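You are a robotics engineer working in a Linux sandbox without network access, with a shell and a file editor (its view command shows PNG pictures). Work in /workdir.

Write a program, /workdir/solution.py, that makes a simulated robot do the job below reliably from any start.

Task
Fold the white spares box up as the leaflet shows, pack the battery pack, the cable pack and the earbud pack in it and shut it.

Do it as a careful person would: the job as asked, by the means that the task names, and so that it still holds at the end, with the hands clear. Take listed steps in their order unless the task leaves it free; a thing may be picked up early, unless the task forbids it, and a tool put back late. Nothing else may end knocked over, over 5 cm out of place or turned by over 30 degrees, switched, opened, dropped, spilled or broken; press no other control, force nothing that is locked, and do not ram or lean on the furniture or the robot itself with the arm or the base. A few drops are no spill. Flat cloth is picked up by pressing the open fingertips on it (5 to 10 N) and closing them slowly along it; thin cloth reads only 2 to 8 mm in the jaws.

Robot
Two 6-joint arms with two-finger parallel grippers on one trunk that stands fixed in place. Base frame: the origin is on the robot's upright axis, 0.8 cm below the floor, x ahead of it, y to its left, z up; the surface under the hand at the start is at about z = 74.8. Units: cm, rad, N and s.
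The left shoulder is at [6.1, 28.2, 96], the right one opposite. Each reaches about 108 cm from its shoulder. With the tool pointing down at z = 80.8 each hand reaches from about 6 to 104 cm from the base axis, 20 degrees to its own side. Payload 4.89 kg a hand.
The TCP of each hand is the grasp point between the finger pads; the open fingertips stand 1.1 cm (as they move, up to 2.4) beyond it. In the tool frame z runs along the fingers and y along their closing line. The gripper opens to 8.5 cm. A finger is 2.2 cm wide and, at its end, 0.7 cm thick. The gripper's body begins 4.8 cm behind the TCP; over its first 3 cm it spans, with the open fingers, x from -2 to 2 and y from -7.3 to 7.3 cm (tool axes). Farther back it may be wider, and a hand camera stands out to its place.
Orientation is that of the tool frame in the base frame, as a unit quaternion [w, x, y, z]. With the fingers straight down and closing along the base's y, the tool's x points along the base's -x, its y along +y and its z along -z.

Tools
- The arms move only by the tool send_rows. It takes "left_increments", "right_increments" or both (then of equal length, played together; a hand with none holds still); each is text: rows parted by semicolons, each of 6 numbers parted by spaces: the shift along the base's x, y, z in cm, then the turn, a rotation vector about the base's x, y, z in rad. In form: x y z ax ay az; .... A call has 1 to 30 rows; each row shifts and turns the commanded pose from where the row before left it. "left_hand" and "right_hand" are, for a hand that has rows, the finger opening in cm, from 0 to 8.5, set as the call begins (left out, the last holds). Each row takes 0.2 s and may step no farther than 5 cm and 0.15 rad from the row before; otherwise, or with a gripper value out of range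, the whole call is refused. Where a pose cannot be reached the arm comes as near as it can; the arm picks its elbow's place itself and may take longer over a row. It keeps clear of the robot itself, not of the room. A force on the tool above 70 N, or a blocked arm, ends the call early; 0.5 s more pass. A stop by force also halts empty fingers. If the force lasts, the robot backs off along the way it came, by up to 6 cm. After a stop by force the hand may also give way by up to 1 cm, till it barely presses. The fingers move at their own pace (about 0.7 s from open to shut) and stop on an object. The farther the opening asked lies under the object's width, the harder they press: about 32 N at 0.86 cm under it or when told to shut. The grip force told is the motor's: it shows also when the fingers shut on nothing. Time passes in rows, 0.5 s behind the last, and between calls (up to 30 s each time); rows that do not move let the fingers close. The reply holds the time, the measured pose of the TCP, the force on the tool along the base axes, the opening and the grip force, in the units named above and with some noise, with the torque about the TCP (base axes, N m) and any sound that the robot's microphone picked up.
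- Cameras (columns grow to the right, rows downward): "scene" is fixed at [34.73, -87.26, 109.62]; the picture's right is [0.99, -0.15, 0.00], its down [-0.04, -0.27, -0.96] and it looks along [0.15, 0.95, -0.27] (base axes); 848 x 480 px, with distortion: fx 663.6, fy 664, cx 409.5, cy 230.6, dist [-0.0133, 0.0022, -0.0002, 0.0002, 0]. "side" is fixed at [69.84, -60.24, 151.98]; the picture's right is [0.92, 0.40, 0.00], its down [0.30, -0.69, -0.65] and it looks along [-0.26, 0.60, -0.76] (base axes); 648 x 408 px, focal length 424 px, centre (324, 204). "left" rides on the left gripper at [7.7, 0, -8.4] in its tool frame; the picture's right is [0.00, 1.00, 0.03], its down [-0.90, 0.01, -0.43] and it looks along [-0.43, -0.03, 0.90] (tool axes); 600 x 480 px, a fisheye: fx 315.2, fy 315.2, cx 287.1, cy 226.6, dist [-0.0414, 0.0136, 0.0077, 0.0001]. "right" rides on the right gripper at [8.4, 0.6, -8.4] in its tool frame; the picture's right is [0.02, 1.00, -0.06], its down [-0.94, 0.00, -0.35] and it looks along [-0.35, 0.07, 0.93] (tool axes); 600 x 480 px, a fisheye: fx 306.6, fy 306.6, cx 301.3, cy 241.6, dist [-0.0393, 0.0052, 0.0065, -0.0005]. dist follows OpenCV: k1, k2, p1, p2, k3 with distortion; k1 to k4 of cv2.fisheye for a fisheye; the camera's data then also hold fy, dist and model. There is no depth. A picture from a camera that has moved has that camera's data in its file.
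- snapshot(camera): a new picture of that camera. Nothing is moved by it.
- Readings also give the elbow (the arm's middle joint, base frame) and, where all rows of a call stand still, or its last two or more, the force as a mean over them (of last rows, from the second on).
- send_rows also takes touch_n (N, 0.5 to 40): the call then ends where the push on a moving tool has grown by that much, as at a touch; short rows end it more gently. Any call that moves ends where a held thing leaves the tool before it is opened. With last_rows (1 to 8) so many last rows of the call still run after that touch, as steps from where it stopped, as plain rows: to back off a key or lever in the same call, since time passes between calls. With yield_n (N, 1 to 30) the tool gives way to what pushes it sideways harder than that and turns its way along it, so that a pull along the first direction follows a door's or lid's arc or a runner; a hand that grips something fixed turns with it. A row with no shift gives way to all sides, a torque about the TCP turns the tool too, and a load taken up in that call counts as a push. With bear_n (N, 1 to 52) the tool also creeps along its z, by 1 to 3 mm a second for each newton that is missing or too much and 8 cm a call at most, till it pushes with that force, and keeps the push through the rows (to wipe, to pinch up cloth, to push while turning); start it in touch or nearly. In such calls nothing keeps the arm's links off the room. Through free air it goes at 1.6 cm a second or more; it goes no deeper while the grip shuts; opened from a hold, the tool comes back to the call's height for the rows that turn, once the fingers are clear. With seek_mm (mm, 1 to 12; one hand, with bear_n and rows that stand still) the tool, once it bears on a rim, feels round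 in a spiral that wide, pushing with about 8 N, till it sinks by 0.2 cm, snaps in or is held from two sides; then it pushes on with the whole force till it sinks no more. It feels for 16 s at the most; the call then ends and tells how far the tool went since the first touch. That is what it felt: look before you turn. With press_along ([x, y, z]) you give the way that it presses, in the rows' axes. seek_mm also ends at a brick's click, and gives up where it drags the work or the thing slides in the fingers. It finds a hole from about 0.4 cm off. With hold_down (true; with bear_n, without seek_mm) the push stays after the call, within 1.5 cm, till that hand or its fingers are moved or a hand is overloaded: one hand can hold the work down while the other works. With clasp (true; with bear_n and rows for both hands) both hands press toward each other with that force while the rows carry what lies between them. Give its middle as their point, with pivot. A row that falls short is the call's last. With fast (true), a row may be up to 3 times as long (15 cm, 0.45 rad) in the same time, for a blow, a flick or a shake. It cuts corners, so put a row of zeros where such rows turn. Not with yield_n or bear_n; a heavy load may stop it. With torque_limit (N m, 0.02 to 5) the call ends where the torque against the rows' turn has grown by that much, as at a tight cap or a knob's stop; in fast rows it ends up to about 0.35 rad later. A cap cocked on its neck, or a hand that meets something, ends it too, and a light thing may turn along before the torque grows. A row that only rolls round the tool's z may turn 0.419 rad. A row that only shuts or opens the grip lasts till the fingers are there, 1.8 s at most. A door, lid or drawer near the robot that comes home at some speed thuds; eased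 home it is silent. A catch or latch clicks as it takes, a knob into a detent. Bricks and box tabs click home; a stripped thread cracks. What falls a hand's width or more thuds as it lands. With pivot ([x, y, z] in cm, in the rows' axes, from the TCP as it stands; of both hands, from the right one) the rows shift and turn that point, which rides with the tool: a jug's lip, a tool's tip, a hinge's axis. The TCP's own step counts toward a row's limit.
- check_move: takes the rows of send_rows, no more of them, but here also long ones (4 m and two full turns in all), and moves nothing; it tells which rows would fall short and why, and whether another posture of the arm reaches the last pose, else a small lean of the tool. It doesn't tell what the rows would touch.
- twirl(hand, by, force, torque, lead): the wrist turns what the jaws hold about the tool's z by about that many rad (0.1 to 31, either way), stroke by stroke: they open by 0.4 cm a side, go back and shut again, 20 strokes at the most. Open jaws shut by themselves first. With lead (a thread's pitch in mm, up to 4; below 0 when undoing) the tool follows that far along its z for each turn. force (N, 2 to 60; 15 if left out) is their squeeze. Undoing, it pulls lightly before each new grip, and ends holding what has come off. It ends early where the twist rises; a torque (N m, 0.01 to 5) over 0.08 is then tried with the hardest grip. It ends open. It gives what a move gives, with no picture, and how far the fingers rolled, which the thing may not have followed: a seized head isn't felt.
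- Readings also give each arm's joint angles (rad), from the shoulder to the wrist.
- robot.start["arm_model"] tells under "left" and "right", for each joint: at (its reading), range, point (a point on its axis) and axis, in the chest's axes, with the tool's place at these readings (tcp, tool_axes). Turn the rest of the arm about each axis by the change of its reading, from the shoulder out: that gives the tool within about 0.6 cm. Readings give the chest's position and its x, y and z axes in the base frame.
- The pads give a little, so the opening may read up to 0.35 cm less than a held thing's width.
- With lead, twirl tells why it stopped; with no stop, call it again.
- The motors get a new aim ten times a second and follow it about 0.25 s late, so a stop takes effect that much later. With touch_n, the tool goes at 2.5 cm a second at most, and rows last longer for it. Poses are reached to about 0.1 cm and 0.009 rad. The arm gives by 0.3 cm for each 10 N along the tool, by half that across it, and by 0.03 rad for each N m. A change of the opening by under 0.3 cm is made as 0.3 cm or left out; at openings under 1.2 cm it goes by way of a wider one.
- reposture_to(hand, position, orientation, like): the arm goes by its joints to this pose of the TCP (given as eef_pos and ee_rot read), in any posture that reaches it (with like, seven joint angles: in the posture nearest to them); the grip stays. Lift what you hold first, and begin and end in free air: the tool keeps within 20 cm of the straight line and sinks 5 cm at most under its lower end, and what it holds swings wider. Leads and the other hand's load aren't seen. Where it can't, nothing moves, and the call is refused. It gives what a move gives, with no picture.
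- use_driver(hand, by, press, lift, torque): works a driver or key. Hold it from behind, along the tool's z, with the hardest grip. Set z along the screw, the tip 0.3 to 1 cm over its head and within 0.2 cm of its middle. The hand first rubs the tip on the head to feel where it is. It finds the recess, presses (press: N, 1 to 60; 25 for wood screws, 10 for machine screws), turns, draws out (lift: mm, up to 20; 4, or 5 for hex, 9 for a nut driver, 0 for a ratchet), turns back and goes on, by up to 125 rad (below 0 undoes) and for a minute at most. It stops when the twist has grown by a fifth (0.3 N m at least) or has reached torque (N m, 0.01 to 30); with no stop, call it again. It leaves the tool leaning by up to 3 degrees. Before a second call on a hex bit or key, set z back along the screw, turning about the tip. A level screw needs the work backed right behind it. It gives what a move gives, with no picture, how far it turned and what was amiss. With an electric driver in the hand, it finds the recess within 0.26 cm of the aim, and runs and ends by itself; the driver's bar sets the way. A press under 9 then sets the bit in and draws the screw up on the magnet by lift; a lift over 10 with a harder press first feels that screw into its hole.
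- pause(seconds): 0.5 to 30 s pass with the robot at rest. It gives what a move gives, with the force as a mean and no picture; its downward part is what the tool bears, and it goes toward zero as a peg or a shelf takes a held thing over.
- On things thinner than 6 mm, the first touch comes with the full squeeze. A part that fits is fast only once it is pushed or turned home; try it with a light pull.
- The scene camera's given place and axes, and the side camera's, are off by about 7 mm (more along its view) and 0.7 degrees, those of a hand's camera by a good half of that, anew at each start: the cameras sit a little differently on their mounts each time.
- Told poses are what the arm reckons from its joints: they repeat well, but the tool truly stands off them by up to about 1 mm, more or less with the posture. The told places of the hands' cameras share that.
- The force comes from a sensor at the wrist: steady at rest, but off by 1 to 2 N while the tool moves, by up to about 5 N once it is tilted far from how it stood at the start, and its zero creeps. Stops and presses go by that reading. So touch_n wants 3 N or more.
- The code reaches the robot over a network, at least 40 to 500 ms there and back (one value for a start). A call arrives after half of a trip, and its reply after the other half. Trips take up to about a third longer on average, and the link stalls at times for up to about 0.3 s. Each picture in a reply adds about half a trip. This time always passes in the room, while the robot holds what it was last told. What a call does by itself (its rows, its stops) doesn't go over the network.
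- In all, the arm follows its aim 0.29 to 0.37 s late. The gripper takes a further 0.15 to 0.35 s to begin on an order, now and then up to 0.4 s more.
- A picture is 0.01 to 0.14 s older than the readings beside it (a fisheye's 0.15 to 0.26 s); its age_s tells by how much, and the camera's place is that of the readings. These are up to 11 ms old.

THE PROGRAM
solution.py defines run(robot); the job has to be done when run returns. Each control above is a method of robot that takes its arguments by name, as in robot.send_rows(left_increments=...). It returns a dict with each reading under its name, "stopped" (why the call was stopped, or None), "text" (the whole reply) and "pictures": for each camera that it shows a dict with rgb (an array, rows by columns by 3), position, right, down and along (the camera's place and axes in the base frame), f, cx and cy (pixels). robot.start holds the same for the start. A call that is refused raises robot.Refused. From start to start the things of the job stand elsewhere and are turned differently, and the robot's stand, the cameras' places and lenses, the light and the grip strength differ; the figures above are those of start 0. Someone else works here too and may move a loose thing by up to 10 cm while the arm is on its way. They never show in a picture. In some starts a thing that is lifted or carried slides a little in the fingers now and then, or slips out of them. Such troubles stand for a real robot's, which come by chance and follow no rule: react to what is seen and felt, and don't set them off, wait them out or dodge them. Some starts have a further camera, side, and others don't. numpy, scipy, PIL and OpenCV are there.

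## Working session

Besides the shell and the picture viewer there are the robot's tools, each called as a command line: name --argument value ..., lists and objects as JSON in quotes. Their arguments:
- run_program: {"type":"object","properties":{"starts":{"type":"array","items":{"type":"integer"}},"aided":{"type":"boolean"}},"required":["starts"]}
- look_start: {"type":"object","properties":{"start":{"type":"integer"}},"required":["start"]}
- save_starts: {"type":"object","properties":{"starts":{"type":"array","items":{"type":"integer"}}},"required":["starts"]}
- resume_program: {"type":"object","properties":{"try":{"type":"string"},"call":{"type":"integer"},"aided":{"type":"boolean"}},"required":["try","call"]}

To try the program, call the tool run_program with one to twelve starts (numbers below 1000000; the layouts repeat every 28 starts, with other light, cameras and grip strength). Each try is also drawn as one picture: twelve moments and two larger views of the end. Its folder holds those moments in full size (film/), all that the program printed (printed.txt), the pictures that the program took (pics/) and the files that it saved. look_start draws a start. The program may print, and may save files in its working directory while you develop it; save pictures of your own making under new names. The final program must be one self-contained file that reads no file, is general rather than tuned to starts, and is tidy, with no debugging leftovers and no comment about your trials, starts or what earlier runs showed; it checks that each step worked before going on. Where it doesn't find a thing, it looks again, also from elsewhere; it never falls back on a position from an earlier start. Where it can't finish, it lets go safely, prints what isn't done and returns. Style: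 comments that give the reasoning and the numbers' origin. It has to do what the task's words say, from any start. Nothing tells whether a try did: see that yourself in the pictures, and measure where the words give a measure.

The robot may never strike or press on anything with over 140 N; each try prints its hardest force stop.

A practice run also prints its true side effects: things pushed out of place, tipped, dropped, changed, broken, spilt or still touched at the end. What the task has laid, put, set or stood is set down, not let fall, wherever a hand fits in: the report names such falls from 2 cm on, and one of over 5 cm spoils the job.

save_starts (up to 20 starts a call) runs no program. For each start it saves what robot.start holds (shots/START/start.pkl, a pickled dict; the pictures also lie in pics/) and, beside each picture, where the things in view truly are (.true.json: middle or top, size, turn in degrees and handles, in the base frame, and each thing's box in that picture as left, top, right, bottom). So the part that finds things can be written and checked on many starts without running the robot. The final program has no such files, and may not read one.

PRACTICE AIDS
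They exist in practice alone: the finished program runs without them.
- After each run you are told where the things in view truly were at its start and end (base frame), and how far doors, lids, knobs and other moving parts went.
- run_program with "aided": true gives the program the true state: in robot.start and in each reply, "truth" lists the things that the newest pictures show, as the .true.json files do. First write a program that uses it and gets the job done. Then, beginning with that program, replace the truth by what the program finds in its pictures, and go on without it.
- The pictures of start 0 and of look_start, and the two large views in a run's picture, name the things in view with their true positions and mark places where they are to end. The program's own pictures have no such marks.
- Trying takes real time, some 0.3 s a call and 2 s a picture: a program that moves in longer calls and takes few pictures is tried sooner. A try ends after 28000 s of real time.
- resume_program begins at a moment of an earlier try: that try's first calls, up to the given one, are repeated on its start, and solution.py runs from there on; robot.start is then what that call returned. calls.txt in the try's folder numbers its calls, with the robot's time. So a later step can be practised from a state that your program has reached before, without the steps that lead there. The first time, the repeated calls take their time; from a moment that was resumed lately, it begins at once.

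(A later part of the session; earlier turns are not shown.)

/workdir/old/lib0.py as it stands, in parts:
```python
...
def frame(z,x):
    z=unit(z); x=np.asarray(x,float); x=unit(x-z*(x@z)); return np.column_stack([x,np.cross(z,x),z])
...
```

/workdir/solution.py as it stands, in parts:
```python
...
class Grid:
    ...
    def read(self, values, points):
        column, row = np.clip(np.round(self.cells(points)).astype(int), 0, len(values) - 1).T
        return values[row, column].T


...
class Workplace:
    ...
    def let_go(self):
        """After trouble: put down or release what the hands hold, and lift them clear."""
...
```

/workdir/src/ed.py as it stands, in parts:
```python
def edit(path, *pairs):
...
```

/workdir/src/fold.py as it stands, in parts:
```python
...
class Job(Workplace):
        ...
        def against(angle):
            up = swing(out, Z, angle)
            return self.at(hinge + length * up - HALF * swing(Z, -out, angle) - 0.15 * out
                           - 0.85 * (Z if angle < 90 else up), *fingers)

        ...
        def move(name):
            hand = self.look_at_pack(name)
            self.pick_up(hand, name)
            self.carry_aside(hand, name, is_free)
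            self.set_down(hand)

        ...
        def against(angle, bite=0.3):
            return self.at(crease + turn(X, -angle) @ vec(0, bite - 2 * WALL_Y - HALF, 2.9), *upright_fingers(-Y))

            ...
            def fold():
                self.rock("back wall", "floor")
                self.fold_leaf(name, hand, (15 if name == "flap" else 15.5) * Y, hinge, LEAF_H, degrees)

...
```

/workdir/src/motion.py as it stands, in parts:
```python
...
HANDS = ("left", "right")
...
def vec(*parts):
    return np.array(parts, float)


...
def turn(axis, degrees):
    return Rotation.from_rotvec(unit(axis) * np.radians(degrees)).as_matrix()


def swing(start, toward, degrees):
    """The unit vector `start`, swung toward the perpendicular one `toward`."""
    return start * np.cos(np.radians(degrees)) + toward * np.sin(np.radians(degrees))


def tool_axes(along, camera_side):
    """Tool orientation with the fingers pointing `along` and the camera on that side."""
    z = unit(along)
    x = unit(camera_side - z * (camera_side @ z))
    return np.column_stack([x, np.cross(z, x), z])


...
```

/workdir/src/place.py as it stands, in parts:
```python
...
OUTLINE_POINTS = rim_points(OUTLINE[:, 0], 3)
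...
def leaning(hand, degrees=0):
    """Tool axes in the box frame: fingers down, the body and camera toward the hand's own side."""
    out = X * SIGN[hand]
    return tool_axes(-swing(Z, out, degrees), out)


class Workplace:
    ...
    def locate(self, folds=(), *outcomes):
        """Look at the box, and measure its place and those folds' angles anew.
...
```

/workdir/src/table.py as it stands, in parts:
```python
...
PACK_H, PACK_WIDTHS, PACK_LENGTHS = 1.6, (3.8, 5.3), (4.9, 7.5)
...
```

```bash
cd /workdir && sed -n 331,640p src/fold.py; cat src/aid.py
```

```text
                             (np.linspace(35, 152 if "back" in name else 138, 8), 0.45)):
            self.arms.move(hand, *[spot(a) for a in angles], step=step)
        self.arms.move(hand, *[spot(a) for a in (110, 85, 60)], spot(50, 6), step=1.5)

    def fold_ears(self):
        """Leaflet, picture 3."""
        for hand in HANDS:
            ears = [hand + " front ear", hand + " back ear"]

            def sweep():
                self.press_on(OTHER[hand], -2 * SIGN[hand] * X, leaning(OTHER[hand], 28), 30)
                for ear in ears:
                    if self.box.get(ear, 0) < 65:
                        self.sweep_ear(hand, ear)

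            self.achieve("front", sweep, dict.fromkeys(ears, 65), dict.fromkeys(ears + [hand + " side"], 84))

    def jaws(self, point, lean, opening):
        """The right hand's jaws across the front wall, the inner finger's tip at that point."""
        return self.at(3 * X + point - swing(Y, Z, lean) * opening / 2, tool_axes(-swing(Z, -Y, lean), X),
                       Z * tip_length(opening))

    def hold_floor(self):
        self.press_on("left", vec(-5.5, 2, 0), FLOOR_HOLD, 40)

    def curl_strip(self):
        """The front strip is lifted by its end, which bends it at the wall's top edge."""
        self.press_on("left", vec(-1, 3, 0), leaning("left", 28), 42)     # in line, so that the blank doesn't turn
        self.peel("right", -LID_Y * Y, -Y, 4.38, 55)
        self.arms.move("right", self.at(vec(0, -8.3, 3.6), *upright_fingers(-Y)), step=0.3)
        self.arms.move("right", self.at(vec(0, -12.5, 4), *upright_fingers(-Y)), step=1)

    def lead_wall_up(self):
        """Now the strip stands steeply enough for the jaws, which lead the wall up by it."""
        arms, start = self.arms, max(0, self.box.get("front wall", 0))

        def by_strip(wall):
            axes = tool_axes(-swing(Z, Y, wall / 3.5), X)
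            return self.at(3 * X + on_front(wall, 80 + wall / 3.5 - wall, 10, 0.6), axes,
                           TIP - HALF * np.sign(axes[1, 1]) * Y)

        self.hold_floor()
        self.travel({"right": self.jaws(vec(0, -7, 1.9 + start / 20), 0, 6.5)}, grip=6.5)
        arms.move("right", by_strip(start + 2), step=0.2, grip=0)
        arms.move("right", *[by_strip(wall) for wall in (*np.linspace(start + 10, 91, 7), 91, 91, 70, 48)], step=0.4)
        arms.set_grip("right", 5)

    def raise_front(self):
        """Leaflet, picture 4."""
        self.achieve("front", self.curl_strip, {"wall top": 32}, {"wall top": 42})
        self.achieve("front", self.lead_wall_up, {"front wall": 30}, {"front wall": 42, "wall top": 44})

    def pinch_front(self):
        """The open jaws take the strip over the ears and shut it like a book."""
        arms, hand = self.arms, "right"
        self.hold_floor()
        self.travel({hand: self.jaws(vec(0, -10, 5.1), 40, 4.3)}, grip=4.3)
        arms.move(hand, self.jaws(vec(0, -7, 5.4), 47, 4.3), self.jaws(on_front(90, 45, 2, 2.4), 55, 4.3), step=0.4)
        for top, inner, height in ((65, 3, 2.4), (80, 7, 2.1), (88, 14, 1.8), (90, 26, 1.5), (90, 40, 1.4),
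                                   (90, 55, 1.4), (88, 72, 1.4)):
            outer = vec(0, -WALL_Y - HALF, height)
            span = on_front(90, top, inner, 2.8) - outer
            opening, lean = np.linalg.norm(span), max(0, heading(span[1:]))
            arms.move(hand, self.jaws(outer + span, lean, opening), step=0.2, grip=opening - 0.2)
        # The tabs drag on the floor, so the last bit takes a grip right at the wall's foot. Going
        # down presses them on harder; rising a little as the jaws shut eases them.
        arms.move(hand, self.jaws(vec(0, outer[1] + 2, 0.55), 0, 2), step=0.2, grip=2)
        for _ in range(4):
            arms.move(hand, self.jaws(vec(0, outer[1] + 1.2, 0.95), 0, 1.2), step=0.1, grip=0)
            arms.wait(1)
            opening = arms.opening(hand)
            if opening < 1.1:       # three layers of card
                break
            arms.move(hand, self.jaws(vec(0, outer[1] + opening + 0.3, 0.45), 0, opening + 0.5), step=0.1,
                      grip=opening + 0.5)
        # The tabs are now past their slots. With a push on the wall's top they drop in as the jaws open.
        self.press_on("left", vec(-6, -5.1, 4.3), tool_axes(-(Z - 0.5 * X), -Y), 25)
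        arms.set_grip(hand, 6)

    def roll_inner_wall(self):
        """Leaflet, picture 5. Tabs that are only wedged keep the wall up too, so they must be heard."""
        self.arms.heard = ""
        self.achieve("front", self.pinch_front, {"front wall": 75}, TRAY,
                     {"front wall": 48, "wall top": 52, "inner wall": 52}, confirmed=lambda: "click" in self.arms.heard)
        self.box.update(TRAY)

    # ---- back wall and lid

    def push_tray_up(self):
        """With the lid held down, the tray is pushed up on end against it."""
        arms, crease = self.arms, WALL_Y * Y + 2 * X

        def against(angle, bite=0.3):
            return self.at(crease + turn(X, -angle) @ vec(0, bite - 2 * WALL_Y - HALF, 2.9), *upright_fingers(-Y))

        self.rock("back wall", "floor")
        start = max(0, self.box.get("floor", 0))
        self.press_on("left", vec(-1, 18, 0), leaning("left", 30), 35)
        self.travel({"right": against(start, -1)}, height=14, grip=0)
        arms.move("right", against(start), step=0.3)
        arms.move("right", *[against(a) for a in np.linspace(start + 4, 93, 18)], step=0.5)
        arms.move("right", *[against(a) for a in range(87, 46, -8)], step=0.5)
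        arms.move("right", against(44, -2), step=0.3)

    def fold_back_wall(self):
        """Leaflet, picture 6. The box stays on its lid, so that the wings can be folded on the table."""
        self.achieve("leaves", self.push_tray_up, {"floor": 33}, ON_LID, ON_FLOOR)

    def rock(self, onto, raised):
        """Take the tray by its side and rock the box over the back crease, `onto` that panel."""
        arms, crease, bend = self.arms, WALL_Y * Y, self.box.get(onto, 0)
        tilts = np.linspace(bend, 0, 6) if onto == "floor" else np.linspace(0, bend, 6)

        def grip(angle, back_off=0):
            return self.at(crease + turn(X, -angle) @ (vec(SIDE_X, 0.3, 2) - crease),
                           turn(X, 25 - angle) @ tool_axes(-Z, -Y), TIP + back_off * Z)

        def lead():
            self.travel({"right": grip(tilts[0], 4)}, height=14, grip=3.5)
            arms.move("right", grip(tilts[0]), step=1)
            arms.set_grip("right", 0)
            arms.move("right", *map(grip, tilts), step=0.5)
            arms.set_grip("right", 3.5)
            arms.move("right", grip(tilts[-1], 4), step=1.5)

        if bend > 15:
            self.achieve(None, lead, {raised: bend / 2}, {raised: bend, onto: 0})

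    def fold_lid_leaves(self):
        """Leaflet, picture 7. The flap is folded less: only its spring keeps the lid shut."""
        for name, hand, hinge, degrees, least, rest in (("left wing", "left", vec(-WING_X, 15.6, 0), 181, 84, 99),
                                                        ("right wing", "right", vec(WING_X, 15.6, 0), 181, 84, 99),
                                                        ("flap", "right", FLAP_Y * Y, 105, 35, 52)):
            def fold():
                self.rock("back wall", "floor")
                self.fold_leaf(name, hand, (15 if name == "flap" else 15.5) * Y, hinge, LEAF_H, degrees)

            self.achieve("leaves", fold, {name: least}, {name: rest}, {name: rest, **ON_FLOOR}, ON_FLOOR)
        self.rock("floor", "back wall")

    # ---- packing and shutting

    def lies_in(self, slot, pack):
        off = in_box(self.box, pack["middle"]) - slot_middle(slot, pack["width"])
        return abs(off[:2]).max() < 1.2 and abs(wrap(4 * (pack["yaw"] - self.box["yaw"]))) < 4 * 15

    def off_the_box(self, place):
        return gap_to_blank(self.box, place) > 6 and in_box(self.box, place)[1] < 6

    def carry_in(self, name, slot):
        arms, hand = self.arms, self.look_at_pack(name)
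        if not self.pick_up(hand, name):        # it lay too near a wall; it is taken anew from the open table
            self.carry_aside(hand, name, self.off_the_box)
            self.set_down(hand)
            return
        axes, (x, y, height) = tool_axes(-Z, -Y), self.where(hand)
        beside = self.at(vec(np.copysign(22, x), 0, height), axes)
        over_slot = self.at(slot_middle(slot, self.loads[hand]) + height * Z, axes)
        if y > WALL_Y and abs(x) < 20:          # round the raised lid
            arms.shift(hand, frame_of(self.box)[1] @ vec(np.copysign(20, x) - x, min(0, 22 - y), 0))
        if abs(x) > SIDE_X or abs(y) > WALL_Y:
            self.travel({hand: beside}, height=0)
        arms.move(hand, over_slot, step=2)
        if not self.set_down(hand, highest=1.6):
            arms.move(hand, over_slot, beside, step=2)
            self.set_down(hand)

    def lay_flat(self, name, pack):
        """A pack that falls on a side wall ends up on its edge beside that. If so, take it by its ends."""
        self.locate()
        for hand in HANDS:
            wall, axes = SIGN[hand] * SIDE_X, frame_of(self.box)[1]
            self.park(OTHER[hand])
            self.travel({hand: self.at(vec(wall, 0, 15), leaning(hand), TIP + 8 * X)}, height=15, grip=8.5)
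            (x, y, _), size = find_patch(self.snap(hand)[0], self.table, self.box, vec(wall, 0, 3.5), pack["colour"])
            if abs(x - wall) < pack["width"] / 2 and abs(size[1] - pack["length"]) < 1.3:
                away = np.sign(x - wall)        # a finger is 2.2 cm wide, and has to pass the wall
                middle = in_base(self.box, vec(wall + 1.65 * away, y, PACK_H))
                self.packs[name] = {**pack, "middle": middle, "yaw": self.box["yaw"], "across": axes @ X}
                self.pick_up(hand, name)
                self.carry_aside(hand, name, self.off_the_box)
                # Leaning by more than 20 degrees, it settles on its face.
                place, R = self.arms.aim[hand]
                self.arms.move(hand, (place, turn(axes @ Y, -32 * away) @ R))
                self.set_down(hand)
                return

    def pack_one(self, name):
        if name not in self.packs:
            self.find_pack(name)
        # The nearer slots stay free for the packs that follow from this side, so none passes over another.
        sides = {key: in_box(self.box, pack["middle"])[0] > 0 for key, pack in self.packs.items()
                 if key not in self.packed}
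        free = sorted({-1, 0, 1} - set(self.packed.values()), reverse=bool(sides[name]))
        slot, pack = free[list(sides.values()).count(sides[name]) - 1], self.packs[name]
        for tries in range(7):
            self.make_room("lid")
            laid = self.attempt(name, lambda: self.carry_in(name, slot))
            if not laid:
                self.attempt(name, lambda: self.lay_flat(name, pack))
            self.locate()
            self.update_pack(name)
            if not self.lies_in(slot, self.packs[name]):
                self.attempt(name, lambda: self.look_at_pack(name))
            # One that has fallen into its slot is lifted and set down properly, if it can be taken.
            if name in self.packs and self.lies_in(slot, self.packs[name]) and (laid or tries > 1):
                self.packed[name] = slot
                return
        raise Failed("the %s would not go in" % name)

    def pack_all(self):
        for name in PACK_HUES:
            self.pack_one(name)

    def close_lid(self):
        """One finger of the open hand lowers the lid, the other tucks the flap in."""
        arms, hand = self.arms, "right"

        def fork(point, lean, opening=6):
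            return self.at(point, turn(X, lean) @ leaning(hand), vec(0, -opening / 2, tip_length(opening)))

        def tuck(lid, flap, give=0):
            top, front = on_lid(90, lid, 7.9), on_flap(lid, flap, 2)
            opening = np.linalg.norm(top - front)
            arms.move(hand, fork(top + give * Y, heading((top - front)[1:]), opening), step=0.25, grip=opening)

        # The box would tip backward or slide, so the left hand leans on the front wall's top.
        self.press_on("left", vec(-5, -6.9, 3.6), FRONT_HOLD, 30)
        wall, lid = min(85, self.box["back wall"]), np.clip(self.box.get("lid", 0), 0, 55)
        self.travel({hand: fork(on_lid(wall, lid, LID_D) + vec(0, 1, -2.1), -5)}, height=16, grip=6)
        lid = min(lid, 30)      # its crease is already bent if this is not the first try
        arms.move(hand, *[fork(on_lid(a, lid, LID_D) - 2 * Z, lean)
                          for a, lean in np.linspace((wall + lid / 2, -6), (90, -15), 11)], step=1)
        arms.move(hand, *[fork(on_lid(91, a, 8), -15 - a / 3) for a in (10, 20, 30, 39) if a > lid], step=0.5)
        tuck(39, 54)
        tuck(40, 68)
        # From here on the push goes backward: the left hand makes way, and backs the box from behind.
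        arms.ease("left")
        axes = BACKING
        face = TIP - 0.7 * np.sign(axes[1, 1]) * Y
        arms.move("left", self.at(vec(-17, -6, 8), leaning("left", 28)), self.at(vec(-17, 10, 6), axes, face),
                  self.at(vec(0, 7.5, 2.6), axes, face))
        arms.move("left", self.at(vec(0, 5.75, 2.6), axes, face), step=0.5)
        for stage in ((47, 70), (54, 76), (62, 90, 0.1), (70, 103, 0.25), (77, 99, 0.2)):
            tuck(*stage)
        arms.shift(hand, frame_of(self.box)[1] @ vec(0, -1, 0.3), step=0.2)
        arms.move("left", self.at(vec(0, 7.5, 3), axes, face), self.at(vec(-17, 10, 6), axes, face))
        # The flap holds only once it is right in, so the finger stays on the lid while the hand shuts.
        arms.move(hand, fork(vec(0, -2.9, 6.1), -20, 3))
        arms.move(hand, *[fork(vec(0, -1.3, 5.5), -20, 0)] * 3, step=0.4, grip=0)
        arms.move(hand, self.at(vec(0, -2, 3.9), leaning(hand)), step=0.2)
        arms.shift(hand, 3 * Z, step=0.5)

    def lid_is_flush(self):
        """Told by the lid's own edges. Shadows may put a shut box's silhouette off by a centimetre."""
        def contrast(angle):
            near = Grid(frame_of(self.box)[0], 1.4, 0.2).points.reshape(-1, 3)
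            return max(edge_contrast(self.views, {**self.box, **SHUT, "lid": angle, "x": x, "y": y}, ["lid"])
                       for x, y, _ in near)

        return contrast(SHUT["lid"]) > max(contrast(82), contrast(74))

    def shut(self):
        """Leaflet, picture 8. A lid that is not tucked in springs open again before the look."""
        self.achieve("lid", self.close_lid, {"back wall": 70, "lid": 55}, SHUT,
                     {"back wall": 49, "lid": 45, "flap": 58}, confirmed=self.lid_is_flush)

    def steps(self):
        return [("finding the box and the packs", self.survey),
                ("raising the sides", self.raise_sides),
                ("folding the ears in", self.fold_ears),
                ("raising the front wall", self.raise_front),
                ("rolling the inner wall in", self.roll_inner_wall),
                ("raising the back wall", self.fold_back_wall),
                ("folding the lid's wings and flap", self.fold_lid_leaves),
                ("packing the box", self.pack_all),
                ("shutting the lid", self.shut)]


def run(robot):
    job = Job(robot)
    steps = job.steps()
    try:
        while steps:
            steps[0][1]()
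            del steps[0]
        print("The box is folded, packed and shut.")        # the last look has left the hands clear
    except Failed as trouble:
        print("Stopped: %s. Not done: %s." % (trouble, ", ".join(what for what, _ in steps)))
        job.let_go()


# ---- development aids (not part of the final program)
import pickle, traceback, sys
np.set_printoptions(precision=1, suppress=True, linewidth=160)
TRUE=lambda n:{'flap':'lid flap'}.get(n,n.replace('wing','lid wing'))
ABBR=lambda k:''.join(w[0] for w in k.split())
F1=lambda v:','.join('%.1f'%(a+0.) for a in np.round(v,1))
class Tap:
    def __init__(s, r, dev): s.r=r; s.start=r.start; s.Refused=r.Refused; s.T={}; s.n=0; s.eat(r.start); s.sound=''; s.t=0; s.dev=dev
    def eat(s, rep):
        s.fresh=set()
        for t in rep.get('truth', []): k=t['name'].replace('white spares box ', ''); s.T[k]=t; s.fresh.add(k)
    def __getattr__(s, k):
        def f(**a):
            rep=getattr(s.r,k)(**a); s.n+=1; s.eat(rep); s.t=rep.get('time_s',s.t)
            if rep.get('stopped'): s.sound+=' t' if 'as was asked' in rep['stopped'] else ' STOP '+rep['stopped'][:90]
            s.sound+=' '.join(l[:120].replace('out of reach, approached as far as the arm can','OOR') for l in rep['text'].split('\n') if 'sound' in l or 'heard' in l or ('out of reach' in l and k!='check_move'))
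            if k=='send_rows':
                fr=sys._getframe(1); names=[]
                while fr:
                    if fr.f_code.co_qualname.split('.')[0] in('Job','Workplace') and fr.f_code.co_name[0]!='<': names.append(fr.f_code.co_name)
                    fr=fr.f_back
                s.dev.arms.reply=rep; s.dev.note(names[0] if names else 'x','right' if 'right_increments' in a else 'left',quiet=names[:1]==['travel'])
            return rep
        return f
class Dev(Job):
    def __init__(s, robot):
        s.tap=Tap(robot,s); s.at_pack={}; super().__init__(s.tap); s.log=[]; s.seen={}; s.f=open('log.txt','w'); s.raw=robot; s.sim=type(robot).__name__=='Sim'; s.shots=[]
    def snap(s,*hands):
        if s.sim: return []
        V=super().snap(*hands)
        for i,v in enumerate(V): s.shots.append((s.tap.n-len(V)+1+i,v.hand,{k:a for k,a in v.picture.items() if k!='rgb'},v.tool,v.opening,v.mount,dict(s.box),dict(s.tap.T)))
        return V
    def locate(s,folds=(),*out):
        T=s.tap.T
        if s.sim:
            s.look_from(in_base(s.box,MIDDLE),30,27); s.true(); s.note('look'); return 1
        q=super().locate(folds,*out); t='look %.2f '%q+' '.join('%s~%.0f'%(ABBR(TRUE(n)),s.box.get(n,0)) for n in folds)
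        if 'white spares box' in T:
            b=T['white spares box']; t+=' err %s/%.1f'%(F1((WALL_Y*(Y+swing(-Y,Z,s.box.get('floor',0)))-in_box(s.box,np.array(b['centre'])))),wrap(s.box['yaw']-b['yaw']))
        s.note(t); return q
    def pick_up(s,hand,name):
        r=super().pick_up(hand,name); D=globals().get('DROP',{})
        if D.get(name):
            x=D[name].pop(0); _,_,h=s.where(hand); A=tool_axes(-Z,-Y); s.arms.move(hand,s.at(vec(x,0,h),A),step=2); s.arms.set_grip(hand,s.loads[hand]+.5); s.arms.shift(hand,frame_of(s.box)[1]@vec(-np.sign(x)*3,0,0)); s.arms.wait(1); raise Failed('test drop')
        return r
    def lid_is_flush(s): return s.sim or super().lid_is_flush()
    def choose_place(s,work):
        b=super().choose_place(work); s.note('goal %s %d,%d/%d lack %.1f'%(work,b['x'],b['y'],wrap(b['yaw']),s.lack(b,work))); return b
    def true(s):
        T=s.tap.T; d=s.raw.d; R=d.body('floor').xmat.reshape(3,3); yaw=heading(R[:,0]); t=np.degrees(np.arcsin(-R[2,1]))
        c=d.body('back wall').xpos*100-turn(Z,yaw)@(WALL_Y*Y)
        s.box={n:T[TRUE(n)]['now'] for n in PANELS if n!='floor'}; s.box.update(x=c[0],y=c[1],z=s.raw.z0+.14,yaw=yaw,floor=t); s.box['back wall']-=t
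    def survey(s):
        if not s.sim:
            super().survey(); T=s.tap.T
            return s.note('survey '+' '.join('%s(%s)'%(n[0],F1((p['middle']-T[n]['centre'])[:2] if n in T else p['middle'][:2])) for n,p in s.packs.items()))
        s.true(); t=s.table=Table.__new__(Table); g=t.grid=Grid(frame_of(s.box)[0]-HALF*Z,64,.5); x,y=g.points[...,0],g.points[...,1]; a,b=globals().get('STRIP',(27,70))
        t.support=depth_in((x>a)&(x<b)&(abs(y)<50),.5); t.room=depth_in((x>15)&(x<b)&(abs(y)<50),.5)
        def fp(*a): return {n:dict(middle=np.array(s.tap.T[n]['centre'])+.8*Z,across=swing(X,Y,s.tap.T[n]['yaw']),yaw=s.tap.T[n]['yaw'],width=4.8,length=7,colour=0) for n in PACK_HUES}
        globals()['find_packs']=fp; s.packs=fp()
    def note(s, tag, hand=None, quiet=False):
        T=s.tap.T; now={ABBR(k):round(v['now']) for k,v in T.items() if 'now' in v}
        def moved(k,v,tol):
            if k not in s.at_pack or (abs(s.at_pack[k]-v)>tol).any(): s.at_pack[k]=v; return True
        if 'white spares box' in T:
            b=T['white spares box']
            if moved('box',np.r_[b['centre'],b['yaw']/8,b['tilt']/8],.22): now['box']='%s/%.0f/%.0f'%(F1(in_box(s.box,np.array(b['centre']))),b['yaw'],b['tilt'])
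            for n in PACK_HUES:
                if n not in s.tap.fresh: continue
                c=np.array(T[n]['centre']); H=[h for h in HANDS if h in s.loads and s.arms.reply[h+'_grip_force']>2 and np.linalg.norm(s.arms.pose(h)[0]-c)<6]
                if H:
                    p,R=s.arms.pose(H[0]); q=(c-p)@R; a=(T[n]['yaw']-heading(R[:,1])+90)%180-90; s.at_pack.pop(n,0)
                    if moved('h'+n,np.r_[q,a/10,T[n]['tilt']/10],.22): now['HELD'+n[0]]='%s/%.0f/%.0f/g%.0f'%(F1(q),a,T[n]['tilt'],s.arms.reply[H[0]+'_grip_force'])
                elif moved(n,np.r_[c,T[n]['tilt']/10],.45): now[n[:3]]='%s/%.0f/%.0f'%(F1(in_box(s.box,c)),(T[n]['yaw']-b['yaw']+90)%180-90,T[n]['tilt']); s.at_pack.pop('h'+n,0)
        new={k:v for k,v in now.items() if (isinstance(v,str) or abs(s.seen.get(k,0)-v)>=2)}; s.seen.update(new)
        ch=' '.join('%s=%s'%kv for kv in new.items()); line='%d %s '%(s.tap.n,tag)
        if hand:
            p,R=s.arms.pose(hand); w=s.arms.opening(hand); I=lambda v:','.join('%d'%a for a in np.round(v))
            line+='%s(%s) F(%s) '%(hand[0],F1(in_box(s.box,p+R[:,2]*tip_length(w))),I(s.felt(hand)))+('w%.2f '%w if w>.05 else '')
            if np.linalg.norm(s.felt(OTHER[hand]))>3: line+='O(%s) '%I(s.felt(OTHER[hand]))
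        if s.sim: ch+=s.raw.hard(); s.raw.tag='%d %s'%(s.tap.n,tag)
        if not quiet or ch or s.tap.sound or np.linalg.norm(s.felt(hand))>5: s.f.write(line+ch+' '+s.tap.sound+'\n'); s.f.flush(); s.tap.sound=''
        s.log.append(('%d %s'%(s.tap.n,tag),{h:(*s.arms.pose(h),s.arms.opening(h)) for h in HANDS},dict(T)))
def run(robot):
    j=Dev(robot); first=0; G=globals(); import builtins
    def pr(*a,N=[0]):
        builtins.print(*a); j.f.write('PRINT '+' '.join(map(str,a))+'\n'); N[0]+=1
        if N[0]==G.get('MAXP',9): raise RuntimeError('too many troubles')
    G['print']=pr
    if 'STATE' in G:
        first,j.tap.n,j.box,j.mounts,j.packs,tb,gr,j.arms.aim,j.arms.bearing,*more=pickle.loads(G['STATE']); j.places,j.handle,j.packed=more; j.packed=j.packed if type(j.packed)==dict else dict(zip(j.packed,(-1,0,1))); j.packs={k:v for k,v in j.packs.items() if 'colour' in v}; j.table=Table.__new__(Table); j.table.__dict__=tb; j.table.grid=Grid(gr,64,.5)
        if j.sim: b=j.box; j.survey(); j.box=b
    try:
        exec(G.get('PRE',''),G,{'j':j})
        for i,(_,step) in list(enumerate(j.steps()))[first:G.get('LAST')]:
            step(); j.f.write('== %d %s done, call %d, %.0f s\n'%(i,step.__name__,j.tap.n,j.tap.t))
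            tb={k:(v.astype(np.float16) if isinstance(v,np.ndarray) else v) for k,v in j.table.__dict__.items() if k!='grid'}
            pickle.dump((i+1,j.tap.n,j.box,j.mounts,j.packs,tb,j.table.grid.points.mean((0,1)),j.arms.aim,j.arms.bearing,j.places,j.handle,j.packed),open('state%d.pkl'%i,'wb'))
            if j.sim: robot.save(str(i))
    except Exception as e:
        j.note('FAILED %s'%e); print('FAILED',e if isinstance(e,Failed) else traceback.format_exc()[-500:])
    pickle.dump(j.log,open('log.pkl','wb')); pickle.dump(j.shots,open('shots.pkl','wb'))
```

```bash
cd /workdir && grep -B8 -A12 PRINT runs/046_start39/log.txt | cut -c1-170; echo ------; grep -B6 -A6 PRINT runs/046_start41/log.txt | cut -c1-170; cat src/ed.py src/lint.py
```

```text
362 holds_pack r(23.0,3.1,0.2) F(-1,-1,0) w4.91  
363 holds_pack r(23.0,3.1,0.2) F(-1,-1,0) w4.68  
364 holds_pack r(23.0,3.1,0.2) F(-1,0,1) w4.60 HELDc=-0.1,0.0,1.6/-2/0/g16 
365 pick_up r(23.0,3.1,5.0) F(0,-1,0) w4.21 cab=22.9,3.3,0.7/50/0  STOP stopped in row 4 (right hand): the held thing left the tool; the commanded pose is now the
366 pick_up r(23.0,3.1,5.0) F(-1,-1,0) w4.21  
367 holds_pack r(23.0,3.1,4.9) F(-1,-1,0) w3.80  
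368 holds_pack r(23.0,3.1,4.9) F(-1,-1,0) w3.51  
369 holds_pack r(23.0,3.1,4.9) F(-1,-1,0) w3.12  
PRINT Trouble with the cable pack: it has slipped out
370 let_go r(23.0,3.1,5.1) F(-1,-1,0) w4.99  
371 let_go l(-44.9,-7.5,30.9) F(1,0,1) w8.53  
372 let_go r(23.0,3.1,16.3) F(0,-1,0) w4.99  
376 look 0.90  err 0.0,-0.1,0.0/-0.7  
389 look 0.91  err 0.0,-0.1,0.0/-0.7  
403 pick_up r(22.9,3.3,0.6) F(-1,0,0) w6.53  
404 holds_pack r(22.9,3.3,0.2) F(-1,0,0) w4.81  
405 holds_pack r(22.9,3.3,0.4) F(0,0,0) w5.43  
406 holds_pack r(22.9,3.3,0.2) F(0,0,0) w4.52 HELDc=0.0,0.0,1.6/-0/0/g18 
407 pick_up r(22.9,3.2,5.0) F(-1,0,0) w4.52  
409 carry_in r(6.0,0.1,5.0) F(0,0,0) w4.52  
410 set_down r(6.0,0.2,0.5) F(-1,-1,0) w4.52   t
------
353 holds_pack r(32.6,-2.3,1.5) F(0,0,0) w5.24  
354 holds_pack r(32.6,-2.3,1.5) F(0,0,0) w4.84  
355 holds_pack r(32.6,-2.3,1.4) F(0,0,0) w4.44  
356 holds_pack r(32.6,-2.3,1.3) F(0,0,0) w4.12  
357 holds_pack r(32.6,-2.3,1.3) F(0,0,0) w3.72  
358 holds_pack r(32.6,-2.3,1.3) F(0,0,0) w3.32  
PRINT Trouble with the battery pack: it is no longer there
359 let_go r(32.6,-2.3,1.5) F(0,0,0) w5.04  
360 let_go l(-47.8,1.2,31.0) F(0,0,1) w8.48  
361 let_go r(32.6,-2.3,16.3) F(0,0,0) w5.04  
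367 look 0.92  err -0.2,-0.1,0.1/0.1  
380 look 0.92  err -0.2,-0.1,0.1/0.0  
394 pick_up l(38.0,-4.8,0.7) F(0,0,1) w7.00  
def edit(path, *pairs):
    path='/workdir/src/%s.py'%path; s=open(path).read()
    for p in pairs:
        if len(p)==2:
            a,b=p; assert s.count(a)==1,(path,a,s.count(a)); s=s.replace(a,b)
        else:   # (from, up to, new)
            a,z,b=p; assert s.count(a)==1,(path,a,s.count(a)); i=s.index(a); j=s.index(z,i+1) if z else len(s); s=s[:i]+b+s[j:]
    open(path,'w').write(s)
"""poor man's pyflakes: undefined globals, unused globals/methods, long lines"""
import sys,symtable,builtins,re,ast
src=''.join(open('/workdir/src/%s.py'%n).read() for n in 'motion model see table place fold'.split())
top=symtable.symtable(src,'s','exec'); G={s.get_name() for s in top.get_symbols() if s.is_assigned() or s.is_imported() or s.is_namespace()}
def walk(t):
    for s in t.get_symbols():
        n=s.get_name()
        if s.is_global() and s.is_referenced() and n not in G and not hasattr(builtins,n): print('undefined',n,'in',t.get_name())
    for c in t.get_children(): walk(c)
walk(top)
for n in G|set(re.findall(r'def (\w+)',src)):
    if len(re.findall(r'\b%s\b'%n,src))<2 and n!='run': print('unused',n)
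defs=set(re.findall(r'def (\w+)',src))|{n.attr for n in ast.walk(ast.parse(src)) if isinstance(n,ast.Attribute) and isinstance(n.ctx,ast.Store)}|set(re.findall(r'^    ([A-Z_]+) =',src,re.M))
for a in set(re.findall(r'\b(?:self|arms|job|table|view)\.(\w+)',src))-defs: print('no attr',a)
print(len(src.split('\n')),'lines; long:',[i+1 for i,l in enumerate(src.split('\n')) if len(l)>120])
```

```bash
cd /workdir && cp -r src old/ctx7_src_before_tidy && cd src && python3 - <<'EOF'
from ed import edit
edit('motion', ('import re\n\nimport cv2', '''"""Fold the white spares box as its leaflet shows, lay the three packs in it and shut it.

The box is known as panels that hang on creases. Its place and its folds' angles are found by
fitting that model to the pictures of the two hand cameras, and all moves are planned in the
box's own frame. One hand holds the card down while the other folds. After each step the box
is looked at again, and the step is repeated if it has not worked.

Units: cm, N and degrees.
"""

import re

import cv2'''))
edit('table', ('\nPACK_HUES = {', '\n\n# ---------------------------------------------------------------- the table and the packs\n\nPACK_HUES = {'),
 ('PACK_H, PACK_WIDTHS, PACK_LENGTHS = 1.6, (3.8, 5.3), (4.9, 7.5)\n',
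  'PACK_H, PACK_WIDTHS, PACK_LENGTHS = 1.6, (3.8, 5.3), (4.9, 7.5)             # with a margin for their spread\n'))
edit('place', ('                self.box = box\n                return share\n', '                self.box = box\n                return\n'))
edit('aid', ("q=super().locate(folds,*out); t='look %.2f '%q+", "super().locate(folds,*out); t='look '+"))
edit('fold', ('TRAY = {"front wall"', '\n\nclass Job', '''# The folds' angles once the inner wall's tabs have locked the tray, and once the flap is tucked in.
TRAY = {"front wall": 89, "wall top": 88, "inner wall": 90,
        **{side + part: 89 for side in HANDS for part in (" side", " front ear", " back ear")}}
SHUT = {"back wall": 87, "lid": 94, "flap": 86}
# With its back crease bent, the open box has two ways to rest.
ON_LID, ON_FLOOR = {"floor": 42, "back wall": 0}, {"floor": 0, "back wall": 40}

# The left tool's axes in the box frame while it holds the box; they lean it out of the right hand's way.
FLOOR_HOLD = tool_axes(-(Z + 0.36 * Y - 0.25 * X), -Y)      # on the floor, behind the front wall
FRONT_HOLD = tool_axes(-(Z - 0.55 * X - 0.22 * Y), -Y)      # on the front wall's top
BACKING = tool_axes(-(Z - 0.6 * X + 0.6 * Y), -X)           # behind the back wall
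WRIST = 26.6        # from the fingertips back to the wrist's middle, by the arm's model

# What each part of the work needs, in the box frame: points that must be on the table, points
# that must be clear of the leaflet, and the fingertips' most awkward poses.
WORK = {
    "front": {
        "on table": vec((-16, -7, 0), (16, -7, 0), (-8, 18, 0), (8, 18, 0)),
        "clear": np.vstack([OUTLINE_POINTS, 23 * X, -23 * X]),
        "left": [(vec(-5.5, 3, 10), FLOOR_HOLD)],
        "right": [(vec(3, y, z), tool_axes(-swing(Z, -Y, lean), X))
                  for y, z, lean in ((-12.5, 8, 40), (-12.5, 3.5, 40), (-6, 4, 56))],
    },
    "leaves": {
        "on table": vec((-10, -2, 0), (10, -2, 0), (-12, 20, 0), (12, 20, 0)),
        "clear": vec((-22, 15, 0), (22, 15, 0), (-8, 23, 0), (8, 23, 0), (2, 25.5, 0)),
        "left": [(vec(-14, 16, 10), leaning("left"))],
        "right": [(vec(2, 25.5, 10), tool_axes(-Z, -Y))],
    },
    "lid": {
        "on table": vec((-10, -6, 0), (10, -6, 0), (-10, 6, 0), (10, 6, 0)),
        "clear": vec((-17, 15, 0), (0, 23, 0)),
        "left": [(vec(0, 7.5, 3), BACKING)],
        "right": [(vec(0, 14.5, 16), turn(X, -5) @ leaning("right"))],
    },
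}
'''),
('''        arms.move(hand, *[against(a) for a in np.linspace(75 if name == "flap" else 48, min(degrees, 166), 12)], step=0.4)
''','''        angles = np.linspace(75 if name == "flap" else 48, min(degrees, 166), 12)
        arms.move(hand, *map(against, angles), step=0.4)
'''))
EOF
python3 lint.py; cd ..; cat > mkfinal <<'EOF'
#!/bin/sh
cd /workdir; cat src/motion.py src/model.py src/see.py src/table.py src/place.py src/fold.py > solution.py
EOF
chmod +x mkfinal; ./mkfinal; python3 -c "import solution; print(list(solution.WORK))"; grep -n -B4 -A2 "^# ------" solution.py | head -80
```

```text
1528 lines; long: []
['front', 'leaves', 'lid']
26-class Failed(Exception):
27-    """A step did not work and there is no safe way to go on with it."""
28-
29-
30:# ---------------------------------------------------------------- geometry
31-
32-def vec(*parts):
--
81-    offset = np.degrees(np.arcsin(min(1, 13.4 / np.linalg.norm(reach))))    # the wrist is cranked
82-    return wrap(heading(-camera_side) - heading(reach) + SIGN[hand] * offset)
83-
84-
85:# ---------------------------------------------------------------- the arms
86-
87-def increments(*poses):
--
218-            self.shift(hand, by, step=1.2)
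219-            self.aim[hand] = self.pose(hand)
220-
221-
222:# ---------------------------------------------------------------- the blank
223-# Box frame: the origin is the middle of the floor, half way through the card; x runs to the
224-# box's right, y toward its lid. All sizes were measured in rectified pictures of the flat blank.
--
295-        rims.append([middle + HALF * folded[:, 2], middle - HALF * folded[:, 2]])
296-    return np.concatenate(rims, axis=1)
297-
298-
299:# ---------------------------------------------------------------- seeing
300-
301-class View:
--
464-    return max(angles, key=lambda angle: edge_contrast(views, {**box, name: angle}, [name]))
465-
466-
467-
468:# ---------------------------------------------------------------- the table and the packs
469-
470-PACK_HUES = {"battery pack": 138, "cable pack": 20, "earbud pack": 268}     # green, orange, purple
--
620-    patch = points[parts == np.argmax(np.bincount(parts.ravel(), mask.ravel()))]
621-    return (patch.min(axis=0) + patch.max(axis=0)) / 2, np.ptp(patch, axis=0)
622-
623-
624:# ---------------------------------------------------------------- the workplace
625-
626-OUTLINE = cv2.convexHull(np.vstack(list(RIMS.values()))[:, :2].astype(np.float32))
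--
901-                pack["middle"] = place
902-                return
903-
904-
905:# ---------------------------------------------------------------- the job
906-
907-def upright_fingers(out, camera_out=True):
```

```bash
cd /workdir/src && python3 - <<'EOF'
from ed import edit
s=open('table.py').read(); open('table.py','w').write('\n\n'+s.lstrip('\n'))
edit('fold', ('''        print("Stopped: %s. Not done: %s." % (trouble, ", ".join(what for what, _ in steps)))
        job.let_go()
''','''        print("Stopped: %s. Not done: %s." % (trouble, ", ".join(what for what, _ in steps)))
        try:
            job.let_go()
        except Failed as stop:
            print("The hands could not be lifted clear: %s." % stop)
'''))
EOF
python3 lint.py; cd ..; ./mkfinal; sed -n 462,470p solution.py; cp solution.py old/final_v1.py
```

```text
1530 lines; long: []
def measure_fold(views, box, name, angles):
    """The angle at which a panel's edges are best seen. Cut edges are brown, so they show on card too."""
    return max(angles, key=lambda angle: edge_contrast(views, {**box, name: angle}, [name]))


# ---------------------------------------------------------------- the table and the packs

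PACK_HUES = {"battery pack": 138, "cable pack": 20, "earbud pack": 268}     # green, orange, purple
PACK_H, PACK_WIDTHS, PACK_LENGTHS = 1.6, (3.8, 5.3), (4.9, 7.5)             # with a margin for their spread
```

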